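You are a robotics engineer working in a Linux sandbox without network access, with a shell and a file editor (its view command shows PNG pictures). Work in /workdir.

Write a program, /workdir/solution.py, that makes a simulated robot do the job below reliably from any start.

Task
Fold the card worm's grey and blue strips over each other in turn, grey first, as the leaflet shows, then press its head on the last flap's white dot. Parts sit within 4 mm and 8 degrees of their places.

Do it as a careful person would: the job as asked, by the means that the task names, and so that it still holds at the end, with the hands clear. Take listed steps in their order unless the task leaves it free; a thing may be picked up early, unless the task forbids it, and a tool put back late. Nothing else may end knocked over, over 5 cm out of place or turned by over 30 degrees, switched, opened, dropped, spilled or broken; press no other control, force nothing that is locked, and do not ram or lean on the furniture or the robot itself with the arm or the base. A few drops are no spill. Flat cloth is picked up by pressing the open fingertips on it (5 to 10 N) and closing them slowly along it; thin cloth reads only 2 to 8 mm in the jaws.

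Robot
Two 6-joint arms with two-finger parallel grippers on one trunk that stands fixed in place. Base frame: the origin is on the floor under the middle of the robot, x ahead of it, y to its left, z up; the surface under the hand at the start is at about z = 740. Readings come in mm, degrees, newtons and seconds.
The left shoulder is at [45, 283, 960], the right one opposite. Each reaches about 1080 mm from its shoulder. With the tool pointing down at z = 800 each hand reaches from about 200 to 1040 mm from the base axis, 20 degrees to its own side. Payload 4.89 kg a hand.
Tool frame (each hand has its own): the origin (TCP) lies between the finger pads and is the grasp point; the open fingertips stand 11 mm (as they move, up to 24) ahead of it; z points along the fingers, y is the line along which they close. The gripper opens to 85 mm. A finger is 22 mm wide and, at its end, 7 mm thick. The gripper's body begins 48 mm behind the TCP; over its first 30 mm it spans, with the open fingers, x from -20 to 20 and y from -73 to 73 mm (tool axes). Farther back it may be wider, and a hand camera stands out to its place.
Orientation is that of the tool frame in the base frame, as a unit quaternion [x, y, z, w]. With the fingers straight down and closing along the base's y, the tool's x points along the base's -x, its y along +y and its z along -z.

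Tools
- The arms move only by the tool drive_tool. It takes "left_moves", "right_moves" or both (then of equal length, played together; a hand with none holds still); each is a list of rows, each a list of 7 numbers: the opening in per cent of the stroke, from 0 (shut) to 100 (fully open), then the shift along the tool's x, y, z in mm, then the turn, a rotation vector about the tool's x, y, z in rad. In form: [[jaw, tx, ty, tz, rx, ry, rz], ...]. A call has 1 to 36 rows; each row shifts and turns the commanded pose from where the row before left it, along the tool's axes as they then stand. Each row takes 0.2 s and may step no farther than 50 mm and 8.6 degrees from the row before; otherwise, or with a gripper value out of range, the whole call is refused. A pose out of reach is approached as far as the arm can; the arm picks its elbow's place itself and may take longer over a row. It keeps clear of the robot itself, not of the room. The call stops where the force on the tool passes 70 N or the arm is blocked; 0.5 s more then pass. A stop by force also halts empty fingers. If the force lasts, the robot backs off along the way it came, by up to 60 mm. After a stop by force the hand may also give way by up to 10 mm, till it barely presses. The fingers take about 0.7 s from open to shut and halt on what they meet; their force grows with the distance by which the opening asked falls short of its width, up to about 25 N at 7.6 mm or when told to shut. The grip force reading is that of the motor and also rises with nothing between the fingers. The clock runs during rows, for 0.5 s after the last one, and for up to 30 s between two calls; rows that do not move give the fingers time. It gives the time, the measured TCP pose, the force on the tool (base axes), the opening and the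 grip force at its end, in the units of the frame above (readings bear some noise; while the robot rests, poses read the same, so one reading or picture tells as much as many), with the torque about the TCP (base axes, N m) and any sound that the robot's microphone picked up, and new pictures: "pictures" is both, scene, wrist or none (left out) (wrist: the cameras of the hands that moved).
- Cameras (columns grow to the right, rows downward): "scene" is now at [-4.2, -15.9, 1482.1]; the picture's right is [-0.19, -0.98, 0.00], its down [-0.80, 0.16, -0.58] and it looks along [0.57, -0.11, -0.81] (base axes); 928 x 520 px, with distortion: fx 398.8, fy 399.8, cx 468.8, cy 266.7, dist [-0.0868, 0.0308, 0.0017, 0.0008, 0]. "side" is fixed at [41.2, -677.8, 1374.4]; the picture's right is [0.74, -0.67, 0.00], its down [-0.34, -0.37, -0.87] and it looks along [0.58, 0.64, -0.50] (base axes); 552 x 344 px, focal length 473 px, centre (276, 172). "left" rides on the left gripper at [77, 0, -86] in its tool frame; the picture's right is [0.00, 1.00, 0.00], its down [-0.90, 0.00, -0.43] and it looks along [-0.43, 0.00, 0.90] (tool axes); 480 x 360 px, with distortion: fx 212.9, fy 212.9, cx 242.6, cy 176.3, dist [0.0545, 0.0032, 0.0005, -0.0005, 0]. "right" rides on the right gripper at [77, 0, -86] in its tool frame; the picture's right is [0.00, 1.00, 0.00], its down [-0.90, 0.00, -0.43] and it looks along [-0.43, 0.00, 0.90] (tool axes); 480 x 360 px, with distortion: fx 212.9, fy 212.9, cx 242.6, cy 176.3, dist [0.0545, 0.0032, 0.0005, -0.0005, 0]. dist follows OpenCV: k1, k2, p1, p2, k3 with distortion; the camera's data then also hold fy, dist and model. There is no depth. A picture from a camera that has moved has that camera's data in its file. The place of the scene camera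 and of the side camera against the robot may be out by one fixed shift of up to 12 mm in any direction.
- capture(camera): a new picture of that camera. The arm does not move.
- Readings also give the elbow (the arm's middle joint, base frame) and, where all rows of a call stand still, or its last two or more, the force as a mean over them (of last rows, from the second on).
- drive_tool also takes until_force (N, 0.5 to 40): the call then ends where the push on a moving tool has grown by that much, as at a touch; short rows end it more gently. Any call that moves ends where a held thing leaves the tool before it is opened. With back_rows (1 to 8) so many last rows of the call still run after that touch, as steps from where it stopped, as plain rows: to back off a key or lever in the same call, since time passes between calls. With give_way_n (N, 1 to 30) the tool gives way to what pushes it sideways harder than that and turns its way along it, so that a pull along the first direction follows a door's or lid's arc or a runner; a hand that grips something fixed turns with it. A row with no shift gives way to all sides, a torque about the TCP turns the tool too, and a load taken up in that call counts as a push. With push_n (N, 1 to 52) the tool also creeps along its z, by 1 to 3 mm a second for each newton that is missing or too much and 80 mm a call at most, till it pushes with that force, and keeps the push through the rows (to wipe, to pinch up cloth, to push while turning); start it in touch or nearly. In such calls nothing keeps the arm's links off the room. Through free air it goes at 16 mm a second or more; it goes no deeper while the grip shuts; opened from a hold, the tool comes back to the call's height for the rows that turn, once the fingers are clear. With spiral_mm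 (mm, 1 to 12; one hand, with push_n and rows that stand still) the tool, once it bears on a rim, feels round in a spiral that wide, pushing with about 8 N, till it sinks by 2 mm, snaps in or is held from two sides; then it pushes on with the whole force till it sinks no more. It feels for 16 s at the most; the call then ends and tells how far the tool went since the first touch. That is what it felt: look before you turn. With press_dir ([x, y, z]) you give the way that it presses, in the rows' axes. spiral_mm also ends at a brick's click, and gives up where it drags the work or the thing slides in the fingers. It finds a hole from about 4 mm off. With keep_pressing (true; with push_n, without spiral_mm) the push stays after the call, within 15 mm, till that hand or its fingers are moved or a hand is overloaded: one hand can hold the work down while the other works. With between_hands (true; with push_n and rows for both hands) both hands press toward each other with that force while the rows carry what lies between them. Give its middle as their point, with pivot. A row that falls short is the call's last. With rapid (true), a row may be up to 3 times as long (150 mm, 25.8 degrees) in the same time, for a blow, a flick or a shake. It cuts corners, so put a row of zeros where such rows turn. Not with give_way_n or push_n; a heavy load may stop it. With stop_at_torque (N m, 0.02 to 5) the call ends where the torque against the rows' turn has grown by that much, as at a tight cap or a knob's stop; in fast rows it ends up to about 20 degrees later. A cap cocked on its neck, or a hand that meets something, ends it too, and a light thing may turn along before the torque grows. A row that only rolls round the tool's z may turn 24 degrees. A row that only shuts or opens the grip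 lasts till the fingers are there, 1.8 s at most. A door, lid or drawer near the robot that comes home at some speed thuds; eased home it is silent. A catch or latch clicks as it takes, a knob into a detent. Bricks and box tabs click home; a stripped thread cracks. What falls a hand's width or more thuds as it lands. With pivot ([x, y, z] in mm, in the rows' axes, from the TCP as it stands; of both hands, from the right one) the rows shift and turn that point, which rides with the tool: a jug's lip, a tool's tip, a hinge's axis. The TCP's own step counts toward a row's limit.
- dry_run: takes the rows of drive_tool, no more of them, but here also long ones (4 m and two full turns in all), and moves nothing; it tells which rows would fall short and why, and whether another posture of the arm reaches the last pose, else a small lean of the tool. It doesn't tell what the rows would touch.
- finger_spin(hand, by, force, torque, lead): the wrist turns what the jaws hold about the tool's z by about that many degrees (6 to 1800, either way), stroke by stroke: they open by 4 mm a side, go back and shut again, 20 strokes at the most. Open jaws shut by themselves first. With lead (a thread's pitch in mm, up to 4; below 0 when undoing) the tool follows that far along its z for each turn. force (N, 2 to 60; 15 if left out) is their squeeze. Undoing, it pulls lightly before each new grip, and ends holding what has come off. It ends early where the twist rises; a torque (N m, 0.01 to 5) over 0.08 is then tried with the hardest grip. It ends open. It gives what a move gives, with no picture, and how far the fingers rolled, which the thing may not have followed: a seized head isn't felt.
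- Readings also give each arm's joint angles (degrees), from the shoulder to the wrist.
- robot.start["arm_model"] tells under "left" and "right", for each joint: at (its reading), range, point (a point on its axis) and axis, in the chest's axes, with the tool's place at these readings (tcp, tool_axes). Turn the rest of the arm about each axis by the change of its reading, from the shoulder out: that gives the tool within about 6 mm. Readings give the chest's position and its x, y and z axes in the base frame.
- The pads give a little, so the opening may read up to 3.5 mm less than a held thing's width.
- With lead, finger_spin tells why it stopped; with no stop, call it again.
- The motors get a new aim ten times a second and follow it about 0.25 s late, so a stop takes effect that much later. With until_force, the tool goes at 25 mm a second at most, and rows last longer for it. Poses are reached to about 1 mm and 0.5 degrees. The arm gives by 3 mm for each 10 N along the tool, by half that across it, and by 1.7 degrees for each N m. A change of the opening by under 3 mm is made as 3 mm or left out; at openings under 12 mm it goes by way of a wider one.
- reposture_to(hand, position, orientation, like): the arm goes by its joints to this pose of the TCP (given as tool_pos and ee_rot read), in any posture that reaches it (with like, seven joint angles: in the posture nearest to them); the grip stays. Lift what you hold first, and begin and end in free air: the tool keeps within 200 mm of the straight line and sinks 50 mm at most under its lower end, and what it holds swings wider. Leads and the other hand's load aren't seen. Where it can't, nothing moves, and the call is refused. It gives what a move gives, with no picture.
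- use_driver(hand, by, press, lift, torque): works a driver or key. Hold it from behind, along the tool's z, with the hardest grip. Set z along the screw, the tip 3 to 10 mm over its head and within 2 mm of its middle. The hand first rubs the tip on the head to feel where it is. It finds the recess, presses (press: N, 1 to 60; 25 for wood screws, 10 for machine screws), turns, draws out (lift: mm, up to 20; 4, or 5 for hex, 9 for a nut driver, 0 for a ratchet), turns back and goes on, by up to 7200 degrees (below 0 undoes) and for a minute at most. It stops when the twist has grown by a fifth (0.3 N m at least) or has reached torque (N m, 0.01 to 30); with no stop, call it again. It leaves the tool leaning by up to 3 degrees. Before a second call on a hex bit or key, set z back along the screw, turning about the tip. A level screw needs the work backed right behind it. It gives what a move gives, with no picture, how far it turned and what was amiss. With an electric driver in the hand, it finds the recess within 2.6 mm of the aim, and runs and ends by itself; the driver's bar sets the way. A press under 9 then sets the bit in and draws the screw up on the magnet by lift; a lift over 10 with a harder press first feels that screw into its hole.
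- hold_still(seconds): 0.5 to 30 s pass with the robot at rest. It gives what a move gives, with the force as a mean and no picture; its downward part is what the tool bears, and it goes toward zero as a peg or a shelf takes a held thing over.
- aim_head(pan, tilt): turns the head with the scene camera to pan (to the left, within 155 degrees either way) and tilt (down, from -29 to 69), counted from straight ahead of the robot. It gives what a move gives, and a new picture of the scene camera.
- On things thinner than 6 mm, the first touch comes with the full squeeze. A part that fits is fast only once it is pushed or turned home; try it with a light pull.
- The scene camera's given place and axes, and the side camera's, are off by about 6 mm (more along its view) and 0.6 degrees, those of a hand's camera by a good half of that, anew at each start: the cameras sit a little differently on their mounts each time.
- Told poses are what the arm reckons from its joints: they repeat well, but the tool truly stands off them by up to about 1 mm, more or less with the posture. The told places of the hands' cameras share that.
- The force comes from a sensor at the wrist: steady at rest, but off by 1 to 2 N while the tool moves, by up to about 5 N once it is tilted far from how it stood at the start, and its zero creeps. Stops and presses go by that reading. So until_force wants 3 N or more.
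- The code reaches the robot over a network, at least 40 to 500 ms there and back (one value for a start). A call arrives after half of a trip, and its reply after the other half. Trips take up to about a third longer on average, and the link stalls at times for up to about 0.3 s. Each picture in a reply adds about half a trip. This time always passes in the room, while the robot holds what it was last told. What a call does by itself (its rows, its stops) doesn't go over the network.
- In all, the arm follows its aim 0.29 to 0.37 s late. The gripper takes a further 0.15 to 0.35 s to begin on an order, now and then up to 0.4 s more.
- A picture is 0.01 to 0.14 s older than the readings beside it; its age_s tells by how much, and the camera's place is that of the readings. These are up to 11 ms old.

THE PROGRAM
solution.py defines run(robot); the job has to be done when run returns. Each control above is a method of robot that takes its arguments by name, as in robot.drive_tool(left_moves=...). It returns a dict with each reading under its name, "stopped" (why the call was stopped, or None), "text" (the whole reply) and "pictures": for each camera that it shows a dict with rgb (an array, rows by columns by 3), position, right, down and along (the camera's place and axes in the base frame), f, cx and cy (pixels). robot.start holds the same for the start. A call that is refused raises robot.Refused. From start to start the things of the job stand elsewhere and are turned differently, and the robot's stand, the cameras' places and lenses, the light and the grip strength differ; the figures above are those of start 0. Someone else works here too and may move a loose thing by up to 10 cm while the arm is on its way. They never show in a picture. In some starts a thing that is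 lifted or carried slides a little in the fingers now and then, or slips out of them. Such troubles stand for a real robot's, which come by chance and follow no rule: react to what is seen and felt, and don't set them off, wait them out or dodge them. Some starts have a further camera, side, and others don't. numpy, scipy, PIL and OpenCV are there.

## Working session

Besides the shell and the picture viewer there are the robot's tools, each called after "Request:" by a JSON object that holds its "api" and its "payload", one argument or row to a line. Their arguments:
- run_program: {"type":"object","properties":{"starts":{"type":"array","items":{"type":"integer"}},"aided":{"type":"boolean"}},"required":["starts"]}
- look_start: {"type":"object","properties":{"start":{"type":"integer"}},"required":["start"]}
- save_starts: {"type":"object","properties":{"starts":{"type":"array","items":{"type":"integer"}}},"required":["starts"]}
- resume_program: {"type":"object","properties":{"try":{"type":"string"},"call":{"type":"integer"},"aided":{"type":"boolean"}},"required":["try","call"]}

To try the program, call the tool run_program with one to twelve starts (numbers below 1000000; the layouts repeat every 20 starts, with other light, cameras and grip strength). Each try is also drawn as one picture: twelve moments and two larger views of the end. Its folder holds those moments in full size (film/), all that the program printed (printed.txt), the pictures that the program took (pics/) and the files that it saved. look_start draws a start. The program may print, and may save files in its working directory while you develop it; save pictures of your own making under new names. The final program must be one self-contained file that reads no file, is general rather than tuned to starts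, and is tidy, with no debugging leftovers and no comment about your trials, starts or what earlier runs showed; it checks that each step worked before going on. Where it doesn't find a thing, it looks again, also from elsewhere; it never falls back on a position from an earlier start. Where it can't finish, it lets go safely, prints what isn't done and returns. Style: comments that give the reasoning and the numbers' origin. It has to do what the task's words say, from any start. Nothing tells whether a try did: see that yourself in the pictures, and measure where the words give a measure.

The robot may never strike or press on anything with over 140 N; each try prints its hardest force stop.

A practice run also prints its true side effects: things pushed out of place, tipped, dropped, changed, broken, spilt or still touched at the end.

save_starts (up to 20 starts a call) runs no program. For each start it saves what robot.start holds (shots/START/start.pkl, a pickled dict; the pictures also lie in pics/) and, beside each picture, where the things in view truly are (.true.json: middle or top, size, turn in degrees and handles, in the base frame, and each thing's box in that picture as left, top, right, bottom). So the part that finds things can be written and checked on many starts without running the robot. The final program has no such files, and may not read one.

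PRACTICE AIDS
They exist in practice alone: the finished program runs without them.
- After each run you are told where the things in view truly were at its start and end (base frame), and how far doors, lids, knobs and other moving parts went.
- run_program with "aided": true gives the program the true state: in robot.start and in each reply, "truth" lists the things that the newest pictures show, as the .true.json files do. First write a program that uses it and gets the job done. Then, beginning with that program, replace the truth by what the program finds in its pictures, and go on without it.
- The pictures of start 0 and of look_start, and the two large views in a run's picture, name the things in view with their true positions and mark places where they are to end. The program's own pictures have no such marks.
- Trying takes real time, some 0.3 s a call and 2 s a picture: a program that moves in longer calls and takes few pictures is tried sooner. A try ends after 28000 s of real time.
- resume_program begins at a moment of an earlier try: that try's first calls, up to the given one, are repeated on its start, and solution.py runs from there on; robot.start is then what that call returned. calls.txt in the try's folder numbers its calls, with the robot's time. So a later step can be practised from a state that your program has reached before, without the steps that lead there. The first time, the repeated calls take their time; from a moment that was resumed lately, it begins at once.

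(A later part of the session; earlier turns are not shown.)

Request:
{"api": "run_program", "payload": {
  "starts": [2,3,4,7,10,11,13,15],
  "aided": true
}}

```text
start 2: the program ran to its end; ended at 121 s after 61 calls; force stops 0; side effects: none; picture: runs/024_start2/film.png
truly, at the start (base frame, mm): card worm middle [491.0, -73.0, 762.0], turned -94.0 degrees; worm head middle [389.0, 83.0, 772.0], turned 31.0 degrees; blue tape gun middle [613.0, 377.0, 769.0], turned 5.0 degrees; concertina leaflet middle [691.0, 22.0, 882.0], turned -89.0 degrees; card worm first blue flap middle [447.0, -55.0, 773.0], turned to -0.6 degrees (shut 180.0, open 0.0); card worm first grey flap middle [495.0, -13.0, 773.0], turned to -2.2 degrees (shut 180.0, open 0.0); card worm last grey flap middle [506.0, 131.0, 766.0], turned to -0.0 degrees (shut -180.0, open 0.0); card worm second blue flap middle [402.0, -51.0, 773.0], turned to -0.0 degrees (shut -180.0, open 0.0); concertina project board middle [532.0, 19.0, 744.0], turned -89.0 degrees; card worm third grey flap middle [502.0, 77.0, 769.0], turned to -0.0 degrees (shut 180.0, open 0.0); card worm second grey flap middle [498.0, 32.0, 771.0], turned to -0.7 degrees (shut -180.0, open 0.0); brown carton right top flap middle [680.0, 585.0, 745.0], turned to -0.0 degrees (shut 90.0, open 0.0)
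truly, at the end (base frame, mm): card worm middle [434.0, -11.0, 762.0], turned -46.0 degrees; worm head middle [364.0, -175.0, 772.0], turned 30.0 degrees; brown carton right bottom flap middle [500.0, 585.0, 745.0], turned to -0.0 degrees (shut 90.0, open 0.0); blue tape gun middle [613.0, 377.0, 769.0], turned 5.0 degrees; brown carton back bottom flap middle [496.0, 620.0, 752.0], turned to 0.0 degrees (shut 90.0, open 0.0); card worm last grey flap middle [291.0, 135.0, 766.0], turned to -0.0 degrees (shut -180.0, open 0.0); brown carton right wall middle [590.0, 585.0, 745.0], turned to 2.0 degrees (shut 90.0, open 0.0); card worm third blue flap middle [318.0, -103.0, 772.0], turned to -0.0 degrees (shut 180.0, open 0.0); card worm third grey flap middle [329.0, 96.0, 769.0], turned to -0.0 degrees (shut 180.0, open 0.0); brown carton back wall middle [590.0, 620.0, 752.0], turned to 178.0 degrees (shut 90.0, open 0.0); card worm second blue flap middle [359.0, -63.0, 773.0], turned to -0.0 degrees (shut -180.0, open 0.0); card worm second grey flap middle [361.0, 64.0, 771.0], turned to -0.8 degrees (shut -180.0, open 0.0); card worm first blue flap middle [391.0, -32.0, 773.0], turned to -0.6 degrees (shut 180.0, open 0.0); card worm first grey flap middle [392.0, 32.0, 773.0], turned to -2.2 degrees (shut 180.0, open 0.0); brown carton right top flap middle [680.0, 585.0, 745.0], turned to -0.0 degrees (shut 90.0, open 0.0); brown carton back top flap middle [684.0, 620.0, 752.0], turned to 0.0 degrees (shut 90.0, open 0.0)
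truly, parts that move: card worm first blue flap turns from 180 (shut) to 0 (open) degrees: -0.6 at the start, -0.6 to -0.6 on the way, -0.6 at the end; card worm first grey flap turns from 180 (shut) to 0 (open) degrees: -2.2 at the start, -2.2 to -2.2 on the way, -2.2 at the end; card worm last grey flap turns from -180 (shut) to 0 (open) degrees: -0 at the start, -0 to -0 on the way, -0 at the end; card worm second blue flap turns from -180 (shut) to 0 (open) degrees: -0 at the start, -0 to -0 on the way, -0 at the end; card worm third grey flap turns from 180 (shut) to 0 (open) degrees: -0 at the start, -0 to -0 on the way, -0 at the end; card worm second grey flap turns from -180 (shut) to 0 (open) degrees: -0.7 at the start, -0.8 to -0.7 on the way, -0.8 at the end; brown carton right top flap turns from 90 (shut) to 0 (open) degrees: -0 at the start, -0 to -0 on the way, -0 at the end; brown carton right bottom flap turns from 90 (shut) to 0 (open) degrees: -0 at the start, -0 to -0 on the way, -0 at the end
6 16s board 749.2 112
16 33s worm (492 -58 86) err 0.4 0.8 0.1
23 46s head (389 83 -59) err 0.4 0.3 -0.1
41 78s worm (492 -58 87) err 0.2 0.6 0.6
60 116s worm (424 0 135) err -0.3 0.8 0.5
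dome [ -61. -176.] 17

start 3: the program ran to its end; ended at 119 s after 61 calls; force stops 0; side effects: none; picture: runs/024_start3/film.png
truly, at the start (base frame, mm): card worm middle [467.0, -75.0, 762.0], turned -91.0 degrees; worm head middle [362.0, 19.0, 772.0], turned -57.0 degrees; blue tape gun middle [564.0, 327.0, 769.0], turned 5.0 degrees; card worm first blue flap middle [422.0, -60.0, 774.0], turned to -0.5 degrees (shut 180.0, open 0.0); concertina leaflet middle [671.0, -34.0, 882.0], turned -91.0 degrees; card worm last grey flap middle [470.0, 129.0, 766.0], turned to -0.0 degrees (shut -180.0, open 0.0); card worm second blue flap middle [377.0, -59.0, 773.0], turned to -0.0 degrees (shut -180.0, open 0.0); card worm first grey flap middle [468.0, -15.0, 773.0], turned to -2.1 degrees (shut 180.0, open 0.0); card worm third grey flap middle [469.0, 74.0, 769.0], turned to -0.0 degrees (shut 180.0, open 0.0); concertina project board middle [513.0, -31.0, 744.0], turned -91.0 degrees; brown carton right top flap middle [630.0, 535.0, 745.0], turned to -0.0 degrees (shut 90.0, open 0.0); card worm third blue flap middle [320.0, -58.0, 773.0], turned to -0.0 degrees (shut 180.0, open 0.0); brown carton right wall middle [540.0, 535.0, 745.0], turned to 2.0 degrees (shut 90.0, open 0.0); brown carton back top flap middle [634.0, 570.0, 752.0], turned to 0.0 degrees (shut 90.0, open 0.0); card worm second grey flap middle [469.0, 30.0, 771.0], turned to -0.6 degrees (shut -180.0, open 0.0)
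truly, at the end (base frame, mm): card worm middle [408.0, -7.0, 762.0], turned -45.0 degrees; worm head middle [397.0, -198.0, 772.0], turned -57.0 degrees; brown carton right bottom flap middle [450.0, 535.0, 745.0], turned to -0.0 degrees (shut 90.0, open 0.0); brown carton back bottom flap middle [446.0, 570.0, 752.0], turned to 0.0 degrees (shut 90.0, open 0.0); blue tape gun middle [564.0, 327.0, 769.0], turned 5.0 degrees; brown carton right wall middle [540.0, 535.0, 745.0], turned to 2.0 degrees (shut 90.0, open 0.0); brown carton back wall middle [540.0, 570.0, 752.0], turned to 178.0 degrees (shut 90.0, open 0.0); card worm last grey flap middle [265.0, 138.0, 761.0], turned to -0.0 degrees (shut -180.0, open 0.0); brown carton right top flap middle [630.0, 535.0, 745.0], turned to -0.0 degrees (shut 90.0, open 0.0); card worm third blue flap middle [293.0, -100.0, 772.0], turned to 0.0 degrees (shut 180.0, open 0.0); card worm third grey flap middle [303.0, 99.0, 766.0], turned to -0.7 degrees (shut 180.0, open 0.0); brown carton back top flap middle [634.0, 570.0, 752.0], turned to 0.0 degrees (shut 90.0, open 0.0); card worm second grey flap middle [335.0, 67.0, 770.0], turned to -2.1 degrees (shut -180.0, open 0.0); card worm second blue flap middle [334.0, -60.0, 773.0], turned to -0.1 degrees (shut -180.0, open 0.0); card worm first grey flap middle [366.0, 36.0, 773.0], turned to -2.6 degrees (shut 180.0, open 0.0); brown carton front bottom flap middle [446.0, 740.0, 742.0], turned to 0.0 degrees (shut 90.0, open 0.0)
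truly, parts that move: card worm first blue flap turns from 180 (shut) to 0 (open) degrees: -0.5 at the start, -0.9 to -0.5 on the way, -0.9 at the end; card worm last grey flap turns from -180 (shut) to 0 (open) degrees: -0 at the start, -0 to -0 on the way, -0 at the end; card worm second blue flap turns from -180 (shut) to 0 (open) degrees: -0 at the start, -0.1 to -0 on the way, -0.1 at the end; card worm first grey flap turns from 180 (shut) to 0 (open) degrees: -2.1 at the start, -2.7 to -2.1 on the way, -2.6 at the end; card worm third grey flap turns from 180 (shut) to 0 (open) degrees: -0 at the start, -0.7 to -0 on the way, -0.7 at the end; brown carton right top flap turns from 90 (shut) to 0 (open) degrees: -0 at the start, -0 to -0 on the way, -0 at the end; card worm third blue flap turns from 180 (shut) to 0 (open) degrees: -0 at the start, -0 to -0 on the way, 0 at the end; brown carton right wall turns from 90 (shut) to 0 (open) degrees: 2 at the start, 2 to 2 on the way, 2 at the end
6 15s board 748.9 116
16 32s worm (467 -60 89) err -0.4 -0.1 -0.1
23 44s head (362 18 -147) err 0.2 -0.7 0.3
41 76s worm (467 -61 89) err -0.2 -0.4 0.2
60 113s worm (397 3 135) err -0.3 -0.0 -0.4
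dome [  -0. -199.] 29

start 4: the program ran to its end; ended at 106 s after 61 calls; force stops 0; side effects: none; picture: runs/024_start4/film.png
truly, at the start (base frame, mm): card worm middle [445.0, -124.0, 762.0], turned -93.0 degrees; worm head middle [305.0, -53.0, 772.0], turned 173.0 degrees; card worm last grey flap middle [454.0, 80.0, 766.0], turned to -0.0 degrees (shut -180.0, open 0.0); card worm third grey flap middle [452.0, 25.0, 769.0], turned to -0.0 degrees (shut 180.0, open 0.0); concertina leaflet middle [651.0, -89.0, 882.0], turned -93.0 degrees; card worm second grey flap middle [450.0, -19.0, 771.0], turned to -0.6 degrees (shut -180.0, open 0.0); card worm first grey flap middle [448.0, -64.0, 773.0], turned to -2.1 degrees (shut 180.0, open 0.0); blue tape gun middle [564.0, 277.0, 769.0], turned 5.0 degrees; concertina project board middle [492.0, -81.0, 744.0], turned -93.0 degrees; card worm first blue flap middle [401.0, -107.0, 774.0], turned to -0.5 degrees (shut 180.0, open 0.0); card worm second blue flap middle [356.0, -105.0, 773.0], turned to -0.0 degrees (shut -180.0, open 0.0); card worm third blue flap middle [298.0, -103.0, 773.0], turned to -0.0 degrees (shut 180.0, open 0.0)
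truly, at the end (base frame, mm): card worm middle [393.0, -10.0, 762.0], turned -46.0 degrees; worm head middle [385.0, -219.0, 772.0], turned 173.0 degrees; brown carton right bottom flap middle [450.0, 485.0, 745.0], turned to -0.0 degrees (shut 90.0, open 0.0); brown carton back bottom flap middle [446.0, 520.0, 752.0], turned to 0.0 degrees (shut 90.0, open 0.0); brown carton right wall middle [540.0, 485.0, 745.0], turned to 2.0 degrees (shut 90.0, open 0.0); brown carton back wall middle [540.0, 520.0, 752.0], turned to 178.0 degrees (shut 90.0, open 0.0); blue tape gun middle [564.0, 277.0, 769.0], turned 5.0 degrees; brown carton right top flap middle [630.0, 485.0, 745.0], turned to -0.0 degrees (shut 90.0, open 0.0); card worm last grey flap middle [253.0, 138.0, 766.0], turned to -0.0 degrees (shut -180.0, open 0.0); brown carton back top flap middle [634.0, 520.0, 752.0], turned to 0.0 degrees (shut 90.0, open 0.0); card worm third blue flap middle [277.0, -101.0, 772.0], turned to -0.0 degrees (shut 180.0, open 0.0); card worm third grey flap middle [290.0, 98.0, 769.0], turned to -0.0 degrees (shut 180.0, open 0.0); brown carton front bottom flap middle [446.0, 690.0, 742.0], turned to 0.0 degrees (shut 90.0, open 0.0); card worm second grey flap middle [321.0, 66.0, 771.0], turned to -0.7 degrees (shut -180.0, open 0.0); card worm second blue flap middle [318.0, -62.0, 773.0], turned to -0.0 degrees (shut -180.0, open 0.0); brown carton left bottom flap middle [450.0, 725.0, 749.0], turned to 0.0 degrees (shut 90.0, open 0.0)
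truly, parts that move: card worm last grey flap turns from -180 (shut) to 0 (open) degrees: -0 at the start, -0 to -0 on the way, -0 at the end; card worm third grey flap turns from 180 (shut) to 0 (open) degrees: -0 at the start, -0 to -0 on the way, -0 at the end; card worm second grey flap turns from -180 (shut) to 0 (open) degrees: -0.6 at the start, -0.7 to -0.6 on the way, -0.7 at the end; card worm first grey flap turns from 180 (shut) to 0 (open) degrees: -2.1 at the start, -2.1 to -2.1 on the way, -2.1 at the end; card worm first blue flap turns from 180 (shut) to 0 (open) degrees: -0.5 at the start, -0.6 to -0.5 on the way, -0.6 at the end; card worm second blue flap turns from -180 (shut) to 0 (open) degrees: -0 at the start, -0 to -0 on the way, -0 at the end; card worm third blue flap turns from 180 (shut) to 0 (open) degrees: -0 at the start, -0 to -0 on the way, -0 at the end; brown carton right bottom flap turns from 90 (shut) to 0 (open) degrees: -0 at the start, -0 to -0 on the way, -0 at the end
6 14s board 749.0 125
16 29s worm (446 -109 88) err 0.5 0.0 0.9
23 40s head (306 -52 83) err 0.6 0.6 -0.2
41 67s worm (446 -109 88) err 0.1 -0.1 1.4
60 101s worm (384 1 134) err 0.7 0.3 -0.4
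dome [  -0. -221.] 51

start 7: the program ran to its end; ended at 110 s after 61 calls; force stops 0; side effects: none; picture: runs/024_start7/film.png
truly, at the start (base frame, mm): card worm middle [506.0, -111.0, 762.0], turned -85.0 degrees; worm head middle [410.0, 91.0, 772.0], turned -152.0 degrees; blue tape gun middle [614.0, 277.0, 769.0], turned 5.0 degrees; card worm last grey flap middle [488.0, 92.0, 766.0], turned to -0.0 degrees (shut -180.0, open 0.0); card worm third grey flap middle [492.0, 38.0, 769.0], turned to -0.0 degrees (shut 180.0, open 0.0); concertina leaflet middle [721.0, -87.0, 882.0], turned -94.0 degrees; card worm second grey flap middle [497.0, -7.0, 771.0], turned to -0.7 degrees (shut -180.0, open 0.0); card worm first grey flap middle [501.0, -51.0, 773.0], turned to -2.2 degrees (shut 180.0, open 0.0); concertina project board middle [562.0, -75.0, 744.0], turned -94.0 degrees; card worm first blue flap middle [460.0, -100.0, 773.0], turned to -0.6 degrees (shut 180.0, open 0.0); card worm second blue flap middle [415.0, -104.0, 773.0], turned to -0.0 degrees (shut -180.0, open 0.0); brown carton right wall middle [590.0, 485.0, 745.0], turned to 2.0 degrees (shut 90.0, open 0.0); brown carton right top flap middle [680.0, 485.0, 745.0], turned to -0.0 degrees (shut 90.0, open 0.0); card worm third blue flap middle [358.0, -110.0, 772.0], turned to -0.0 degrees (shut 180.0, open 0.0); brown carton right bottom flap middle [500.0, 485.0, 745.0], turned to -0.0 degrees (shut 90.0, open 0.0)
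truly, at the end (base frame, mm): card worm middle [466.0, -10.0, 762.0], turned -44.0 degrees; worm head middle [454.0, -210.0, 772.0], turned -152.0 degrees; brown carton right bottom flap middle [500.0, 485.0, 745.0], turned to -0.0 degrees (shut 90.0, open 0.0); brown carton back bottom flap middle [496.0, 520.0, 752.0], turned to 0.0 degrees (shut 90.0, open 0.0); brown carton right wall middle [590.0, 485.0, 745.0], turned to 2.0 degrees (shut 90.0, open 0.0); brown carton back wall middle [590.0, 520.0, 752.0], turned to 178.0 degrees (shut 90.0, open 0.0); card worm last grey flap middle [321.0, 133.0, 765.0], turned to -0.0 degrees (shut -180.0, open 0.0); blue tape gun middle [614.0, 277.0, 769.0], turned 5.0 degrees; card worm third blue flap middle [353.0, -105.0, 772.0], turned to -0.0 degrees (shut 180.0, open 0.0); card worm third grey flap middle [360.0, 95.0, 768.0], turned to -0.0 degrees (shut 180.0, open 0.0); brown carton right top flap middle [680.0, 485.0, 745.0], turned to -0.0 degrees (shut 90.0, open 0.0); brown carton front bottom flap middle [496.0, 690.0, 742.0], turned to 0.0 degrees (shut 90.0, open 0.0); card worm second blue flap middle [393.0, -64.0, 773.0], turned to -0.1 degrees (shut -180.0, open 0.0); card worm second grey flap middle [392.0, 63.0, 771.0], turned to -0.8 degrees (shut -180.0, open 0.0); brown carton back top flap middle [684.0, 520.0, 752.0], turned to 0.0 degrees (shut 90.0, open 0.0); brown carton left bottom flap middle [500.0, 725.0, 749.0], turned to 0.0 degrees (shut 90.0, open 0.0)
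truly, parts that move: card worm last grey flap turns from -180 (shut) to 0 (open) degrees: -0 at the start, -0 to -0 on the way, -0 at the end; card worm third grey flap turns from 180 (shut) to 0 (open) degrees: -0 at the start, -0 to -0 on the way, -0 at the end; card worm second grey flap turns from -180 (shut) to 0 (open) degrees: -0.7 at the start, -0.8 to -0.7 on the way, -0.8 at the end; card worm first grey flap turns from 180 (shut) to 0 (open) degrees: -2.2 at the start, -2.2 to -2.2 on the way, -2.2 at the end; card worm first blue flap turns from 180 (shut) to 0 (open) degrees: -0.6 at the start, -0.6 to -0.6 on the way, -0.6 at the end; card worm second blue flap turns from -180 (shut) to 0 (open) degrees: -0 at the start, -0.1 to -0 on the way, -0.1 at the end; brown carton right wall turns from 90 (shut) to 0 (open) degrees: 2 at the start, 2 to 2 on the way, 2 at the end; brown carton right top flap turns from 90 (shut) to 0 (open) degrees: -0 at the start, -0 to -0 on the way, -0 at the end
6 13s board 748.7 105
16 28s worm (505 -96 95) err 0.2 0.5 0.1
23 40s head (410 92 118) err 0.2 0.5 0.1
41 71s worm (505 -96 95) err 0.2 0.5 -0.0
60 105s worm (456 1 135) err 0.6 0.5 -0.7
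dome [  -5. -211.] 41

start 10: the program ran to its end; ended at 131 s after 61 calls; force stops 0; side effects: none; picture: runs/024_start10/film.png
truly, at the start (base frame, mm): card worm middle [441.0, -23.0, 762.0], turned -92.0 degrees; worm head middle [334.0, 148.0, 772.0], turned 129.0 degrees; card worm last grey flap middle [448.0, 181.0, 766.0], turned to -0.0 degrees (shut -180.0, open 0.0); card worm third grey flap middle [446.0, 126.0, 769.0], turned to -0.0 degrees (shut 180.0, open 0.0); card worm second grey flap middle [445.0, 81.0, 771.0], turned to -0.6 degrees (shut -180.0, open 0.0); concertina leaflet middle [646.0, 14.0, 882.0], turned -92.0 degrees; blue tape gun middle [564.0, 377.0, 769.0], turned 5.0 degrees; card worm first grey flap middle [443.0, 36.0, 773.0], turned to -2.1 degrees (shut 180.0, open 0.0); concertina project board middle [487.0, 20.0, 744.0], turned -92.0 degrees; card worm first blue flap middle [396.0, -7.0, 774.0], turned to -0.5 degrees (shut 180.0, open 0.0); card worm second blue flap middle [351.0, -5.0, 773.0], turned to -0.0 degrees (shut -180.0, open 0.0); card worm third blue flap middle [294.0, -3.0, 773.0], turned to -0.0 degrees (shut 180.0, open 0.0)
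truly, at the end (base frame, mm): card worm middle [391.0, -9.0, 762.0], turned -45.0 degrees; worm head middle [437.0, -169.0, 772.0], turned 129.0 degrees; blue tape gun middle [564.0, 377.0, 769.0], turned 5.0 degrees; brown carton right bottom flap middle [450.0, 585.0, 745.0], turned to -0.0 degrees (shut 90.0, open 0.0); brown carton back bottom flap middle [446.0, 620.0, 752.0], turned to 0.0 degrees (shut 90.0, open 0.0); brown carton right wall middle [540.0, 585.0, 745.0], turned to 2.0 degrees (shut 90.0, open 0.0); brown carton back wall middle [540.0, 620.0, 752.0], turned to 178.0 degrees (shut 90.0, open 0.0); card worm last grey flap middle [247.0, 135.0, 766.0], turned to -0.0 degrees (shut -180.0, open 0.0); card worm third blue flap middle [276.0, -103.0, 772.0], turned to -0.0 degrees (shut 180.0, open 0.0); card worm third grey flap middle [285.0, 97.0, 769.0], turned to -0.0 degrees (shut 180.0, open 0.0); brown carton right top flap middle [630.0, 585.0, 745.0], turned to -0.0 degrees (shut 90.0, open 0.0); card worm second grey flap middle [317.0, 65.0, 771.0], turned to -0.7 degrees (shut -180.0, open 0.0); card worm second blue flap middle [317.0, -63.0, 773.0], turned to -0.0 degrees (shut -180.0, open 0.0); brown carton back top flap middle [634.0, 620.0, 752.0], turned to 0.0 degrees (shut 90.0, open 0.0); card worm first grey flap middle [349.0, 33.0, 773.0], turned to -2.0 degrees (shut 180.0, open 0.0); card worm first blue flap middle [349.0, -31.0, 774.0], turned to -0.6 degrees (shut 180.0, open 0.0)
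truly, parts that move: card worm last grey flap turns from -180 (shut) to 0 (open) degrees: -0 at the start, -0 to -0 on the way, -0 at the end; card worm third grey flap turns from 180 (shut) to 0 (open) degrees: -0 at the start, -0 to -0 on the way, -0 at the end; card worm second grey flap turns from -180 (shut) to 0 (open) degrees: -0.6 at the start, -0.7 to -0.6 on the way, -0.7 at the end; card worm first grey flap turns from 180 (shut) to 0 (open) degrees: -2.1 at the start, -2.1 to -2 on the way, -2 at the end; card worm first blue flap turns from 180 (shut) to 0 (open) degrees: -0.5 at the start, -0.6 to -0.5 on the way, -0.6 at the end; card worm second blue flap turns from -180 (shut) to 0 (open) degrees: -0 at the start, -0 to -0 on the way, -0 at the end; card worm third blue flap turns from 180 (shut) to 0 (open) degrees: -0 at the start, -0 to -0 on the way, -0 at the end; brown carton right bottom flap turns from 90 (shut) to 0 (open) degrees: -0 at the start, -0 to -0 on the way, -0 at the end
6 15s board 748.9 111
16 32s worm (441 -8 88) err -0.3 -0.2 -0.4
23 48s head (334 149 39) err 0.2 0.6 -0.2
41 85s worm (441 -9 88) err -0.5 -0.6 0.1
60 125s worm (380 1 135) err -0.3 -0.3 -0.3
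dome [  54. -172.] 10

start 11: the program ran to its end; ended at 133 s after 61 calls; force stops 0; side effects: none; picture: runs/024_start11/film.png
truly, at the start (base frame, mm): card worm middle [525.0, 40.0, 762.0], turned -69.0 degrees; worm head middle [452.0, -76.0, 772.0], turned 80.0 degrees; blue tape gun middle [614.0, 377.0, 769.0], turned 5.0 degrees; brown carton right top flap middle [680.0, 585.0, 745.0], turned to -0.0 degrees (shut 90.0, open 0.0); brown carton right wall middle [590.0, 585.0, 745.0], turned to 2.0 degrees (shut 90.0, open 0.0); brown carton back top flap middle [684.0, 620.0, 752.0], turned to 0.0 degrees (shut 90.0, open 0.0); concertina leaflet middle [703.0, 32.0, 882.0], turned -92.0 degrees; card worm last grey flap middle [454.0, 231.0, 766.0], turned to -0.0 degrees (shut -180.0, open 0.0); brown carton back wall middle [590.0, 620.0, 752.0], turned to 178.0 degrees (shut 90.0, open 0.0); card worm third grey flap middle [473.0, 180.0, 769.0], turned to -0.0 degrees (shut 180.0, open 0.0); brown carton right bottom flap middle [500.0, 585.0, 745.0], turned to -0.0 degrees (shut 90.0, open 0.0); card worm second grey flap middle [489.0, 138.0, 771.0], turned to -0.7 degrees (shut -180.0, open 0.0); brown carton back bottom flap middle [496.0, 620.0, 752.0], turned to 0.0 degrees (shut 90.0, open 0.0); card worm first grey flap middle [504.0, 96.0, 773.0], turned to -2.2 degrees (shut 180.0, open 0.0); concertina project board middle [545.0, 38.0, 744.0], turned -92.0 degrees; card worm first blue flap middle [478.0, 38.0, 773.0], turned to -0.6 degrees (shut 180.0, open 0.0)
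truly, at the end (base frame, mm): card worm middle [447.0, -10.0, 762.0], turned -45.0 degrees; worm head middle [548.0, 221.0, 772.0], turned 79.0 degrees; brown carton right bottom flap middle [500.0, 585.0, 745.0], turned to -0.0 degrees (shut 90.0, open 0.0); blue tape gun middle [614.0, 377.0, 769.0], turned 5.0 degrees; brown carton back bottom flap middle [496.0, 620.0, 752.0], turned to 0.0 degrees (shut 90.0, open 0.0); card worm last grey flap middle [302.0, 133.0, 766.0], turned to -0.0 degrees (shut -180.0, open 0.0); card worm third blue flap middle [333.0, -105.0, 772.0], turned to 0.0 degrees (shut 180.0, open 0.0); brown carton right wall middle [590.0, 585.0, 745.0], turned to 2.0 degrees (shut 90.0, open 0.0); card worm third grey flap middle [341.0, 95.0, 768.0], turned to -0.0 degrees (shut 180.0, open 0.0); brown carton back wall middle [590.0, 620.0, 752.0], turned to 178.0 degrees (shut 90.0, open 0.0); card worm second blue flap middle [374.0, -64.0, 773.0], turned to -0.1 degrees (shut -180.0, open 0.0); card worm second grey flap middle [373.0, 63.0, 771.0], turned to -0.8 degrees (shut -180.0, open 0.0); card worm first blue flap middle [405.0, -32.0, 774.0], turned to -0.6 degrees (shut 180.0, open 0.0); card worm first grey flap middle [405.0, 32.0, 773.0], turned to -2.2 degrees (shut 180.0, open 0.0); brown carton right top flap middle [680.0, 585.0, 745.0], turned to -0.0 degrees (shut 90.0, open 0.0)
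truly, parts that move: brown carton right top flap turns from 90 (shut) to 0 (open) degrees: -0 at the start, -0 to -0 on the way, -0 at the end; brown carton right wall turns from 90 (shut) to 0 (open) degrees: 2 at the start, 2 to 2 on the way, 2 at the end; brown carton back top flap turns from 90 (shut) to 0 (open) degrees: 0 at the start, 0 to 0 on the way, 0 at the end; card worm last grey flap turns from -180 (shut) to 0 (open) degrees: -0 at the start, -0 to -0 on the way, -0 at the end; brown carton back wall turns from 90 (shut) to 0 (open) degrees: 178 at the start, 178 to 178 on the way, 178 at the end; card worm third grey flap turns from 180 (shut) to 0 (open) degrees: -0 at the start, -0 to -0 on the way, -0 at the end; brown carton right bottom flap turns from 90 (shut) to 0 (open) degrees: -0 at the start, -0 to -0 on the way, -0 at the end; card worm second grey flap turns from -180 (shut) to 0 (open) degrees: -0.7 at the start, -0.8 to -0.7 on the way, -0.8 at the end
6 17s board 749.5 119
16 36s worm (521 54 110) err 1.1 0.8 -0.5
23 49s head (493 -32 -11) err 0.2 -0.1 0.1
41 87s worm (521 54 110) err 1.5 0.6 -0.6
60 127s worm (437 0 135) err 0.7 -0.0 0.1
dome [108. 221.] 66

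start 13: the program ran to its end; ended at 106 s after 61 calls; force stops 0; side effects: none; picture: runs/024_start13/film.png
truly, at the start (base frame, mm): card worm middle [494.0, -55.0, 762.0], turned -78.0 degrees; worm head middle [360.0, -152.0, 772.0], turned -138.0 degrees; card worm second grey flap middle [472.0, 48.0, 771.0], turned to -0.7 degrees (shut -180.0, open 0.0); card worm third grey flap middle [463.0, 92.0, 769.0], turned to -0.0 degrees (shut 180.0, open 0.0); card worm first grey flap middle [481.0, 4.0, 773.0], turned to -2.2 degrees (shut 180.0, open 0.0); concertina leaflet middle [662.0, -70.0, 882.0], turned -91.0 degrees; card worm last grey flap middle [452.0, 145.0, 766.0], turned to -0.0 degrees (shut -180.0, open 0.0); card worm first blue flap middle [447.0, -49.0, 773.0], turned to -0.6 degrees (shut 180.0, open 0.0); blue tape gun middle [564.0, 277.0, 769.0], turned 5.0 degrees; concertina project board middle [503.0, -67.0, 744.0], turned -91.0 degrees; card worm second blue flap middle [402.0, -59.0, 773.0], turned to -0.0 degrees (shut -180.0, open 0.0); card worm third blue flap middle [346.0, -71.0, 772.0], turned to -0.0 degrees (shut 180.0, open 0.0)
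truly, at the end (base frame, mm): card worm middle [404.0, -8.0, 762.0], turned -45.0 degrees; worm head middle [395.0, -187.0, 772.0], turned -138.0 degrees; brown carton right bottom flap middle [450.0, 485.0, 745.0], turned to -0.0 degrees (shut 90.0, open 0.0); brown carton back bottom flap middle [446.0, 520.0, 752.0], turned to 0.0 degrees (shut 90.0, open 0.0); brown carton right wall middle [540.0, 485.0, 745.0], turned to 2.0 degrees (shut 90.0, open 0.0); brown carton back wall middle [540.0, 520.0, 752.0], turned to 178.0 degrees (shut 90.0, open 0.0); blue tape gun middle [564.0, 277.0, 769.0], turned 5.0 degrees; brown carton right top flap middle [630.0, 485.0, 745.0], turned to -0.0 degrees (shut 90.0, open 0.0); card worm last grey flap middle [260.0, 136.0, 764.0], turned to -0.0 degrees (shut -180.0, open 0.0); brown carton back top flap middle [634.0, 520.0, 752.0], turned to 0.0 degrees (shut 90.0, open 0.0); card worm third blue flap middle [290.0, -102.0, 772.0], turned to -0.0 degrees (shut 180.0, open 0.0); card worm third grey flap middle [298.0, 98.0, 767.0], turned to -0.1 degrees (shut 180.0, open 0.0); brown carton front bottom flap middle [446.0, 690.0, 742.0], turned to 0.0 degrees (shut 90.0, open 0.0); card worm second grey flap middle [330.0, 66.0, 770.0], turned to -1.2 degrees (shut -180.0, open 0.0); card worm second blue flap middle [330.0, -61.0, 773.0], turned to -0.1 degrees (shut -180.0, open 0.0); brown carton left bottom flap middle [450.0, 725.0, 749.0], turned to 0.0 degrees (shut 90.0, open 0.0)
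truly, parts that move: card worm second grey flap turns from -180 (shut) to 0 (open) degrees: -0.7 at the start, -1.2 to -0.7 on the way, -1.2 at the end; card worm third grey flap turns from 180 (shut) to 0 (open) degrees: -0 at the start, -0.1 to -0 on the way, -0.1 at the end; card worm first grey flap turns from 180 (shut) to 0 (open) degrees: -2.2 at the start, -2.6 to -2.2 on the way, -2.5 at the end; card worm last grey flap turns from -180 (shut) to 0 (open) degrees: -0 at the start, -0 to -0 on the way, -0 at the end; card worm first blue flap turns from 180 (shut) to 0 (open) degrees: -0.6 at the start, -0.8 to -0.6 on the way, -0.8 at the end; card worm second blue flap turns from -180 (shut) to 0 (open) degrees: -0 at the start, -0.1 to -0 on the way, -0.1 at the end; card worm third blue flap turns from 180 (shut) to 0 (open) degrees: -0 at the start, -0 to -0 on the way, -0 at the end; brown carton right bottom flap turns from 90 (shut) to 0 (open) degrees: -0 at the start, -0 to -0 on the way, -0 at the end
6 14s board 749.4 132
16 30s worm (491 -39 102) err 0.1 1.1 -0.3
24 41s worm (491 -40 102) err 0.4 0.9 -0.3
38 68s head (360 -151 132) err 0.1 0.5 -0.5
60 101s worm (394 3 135) err 0.4 0.9 0.0
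dome [  -1. -189.] 19

start 15: the program ran to its end; ended at 114 s after 62 calls; force stops 0; side effects: none; picture: runs/024_start15/film.png
truly, at the start (base frame, mm): card worm middle [388.0, -112.0, 762.0], turned 132.0 degrees; worm head middle [329.0, 123.0, 772.0], turned -95.0 degrees; concertina leaflet middle [673.0, -15.0, 882.0], turned -87.0 degrees; blue tape gun middle [564.0, 327.0, 769.0], turned 5.0 degrees; card worm third blue flap middle [508.0, -25.0, 772.0], turned to -0.0 degrees (shut 180.0, open 0.0); card worm last grey flap middle [525.0, -264.0, 766.0], turned to -0.0 degrees (shut -180.0, open 0.0); concertina project board middle [515.0, -24.0, 744.0], turned -87.0 degrees; card worm second blue flap middle [465.0, -63.0, 773.0], turned to -0.0 degrees (shut -180.0, open 0.0); card worm third grey flap middle [488.0, -224.0, 769.0], turned to -0.0 degrees (shut 180.0, open 0.0); card worm first blue flap middle [432.0, -93.0, 773.0], turned to -0.6 degrees (shut 180.0, open 0.0); card worm second grey flap middle [458.0, -190.0, 771.0], turned to -0.7 degrees (shut -180.0, open 0.0); card worm first grey flap middle [428.0, -157.0, 773.0], turned to -2.2 degrees (shut 180.0, open 0.0)
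truly, at the end (base frame, mm): card worm middle [415.0, -10.0, 762.0], turned -45.0 degrees; worm head middle [476.0, 160.0, 772.0], turned -96.0 degrees; brown carton right bottom flap middle [450.0, 535.0, 745.0], turned to -0.0 degrees (shut 90.0, open 0.0); brown carton back bottom flap middle [446.0, 570.0, 752.0], turned to 0.0 degrees (shut 90.0, open 0.0); blue tape gun middle [564.0, 327.0, 769.0], turned 5.0 degrees; brown carton right wall middle [540.0, 535.0, 745.0], turned to 2.0 degrees (shut 90.0, open 0.0); brown carton back wall middle [540.0, 570.0, 752.0], turned to 178.0 degrees (shut 90.0, open 0.0); card worm last grey flap middle [271.0, 134.0, 766.0], turned to -0.0 degrees (shut -180.0, open 0.0); card worm third blue flap middle [300.0, -104.0, 772.0], turned to -0.0 degrees (shut 180.0, open 0.0); brown carton right top flap middle [630.0, 535.0, 745.0], turned to -0.0 degrees (shut 90.0, open 0.0); card worm third grey flap middle [310.0, 96.0, 768.0], turned to -0.0 degrees (shut 180.0, open 0.0); brown carton back top flap middle [634.0, 570.0, 752.0], turned to 0.0 degrees (shut 90.0, open 0.0); card worm second blue flap middle [341.0, -63.0, 773.0], turned to -0.1 degrees (shut -180.0, open 0.0); card worm second grey flap middle [341.0, 64.0, 771.0], turned to -0.8 degrees (shut -180.0, open 0.0); card worm first grey flap middle [373.0, 32.0, 773.0], turned to -2.2 degrees (shut 180.0, open 0.0); card worm first blue flap middle [373.0, -32.0, 773.0], turned to -0.7 degrees (shut 180.0, open 0.0)
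truly, parts that move: card worm third blue flap turns from 180 (shut) to 0 (open) degrees: -0 at the start, -0 to -0 on the way, -0 at the end; card worm last grey flap turns from -180 (shut) to 0 (open) degrees: -0 at the start, -0 to -0 on the way, -0 at the end; card worm second blue flap turns from -180 (shut) to 0 (open) degrees: -0 at the start, -0.1 to -0 on the way, -0.1 at the end; card worm third grey flap turns from 180 (shut) to 0 (open) degrees: -0 at the start, -0 to -0 on the way, -0 at the end; card worm first blue flap turns from 180 (shut) to 0 (open) degrees: -0.6 at the start, -0.7 to -0.6 on the way, -0.7 at the end; card worm second grey flap turns from -180 (shut) to 0 (open) degrees: -0.7 at the start, -0.8 to -0.7 on the way, -0.8 at the end; card worm first grey flap turns from 180 (shut) to 0 (open) degrees: -2.2 at the start, -2.2 to -2.2 on the way, -2.2 at the end; brown carton right bottom flap turns from 90 (shut) to 0 (open) degrees: -0 at the start, -0 to -0 on the way, -0 at the end
6 14s board 749.1 121
16 29s worm (398 -123 312) err 0.6 -0.4 -0.1
23 41s head (330 123 -186) err 0.7 0.2 -1.0
41 70s worm (398 -124 312) err 0.7 -0.6 -0.2
61 110s worm (405 1 135) err 0.0 0.2 -0.3
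dome [ 68. 158.] 2
```

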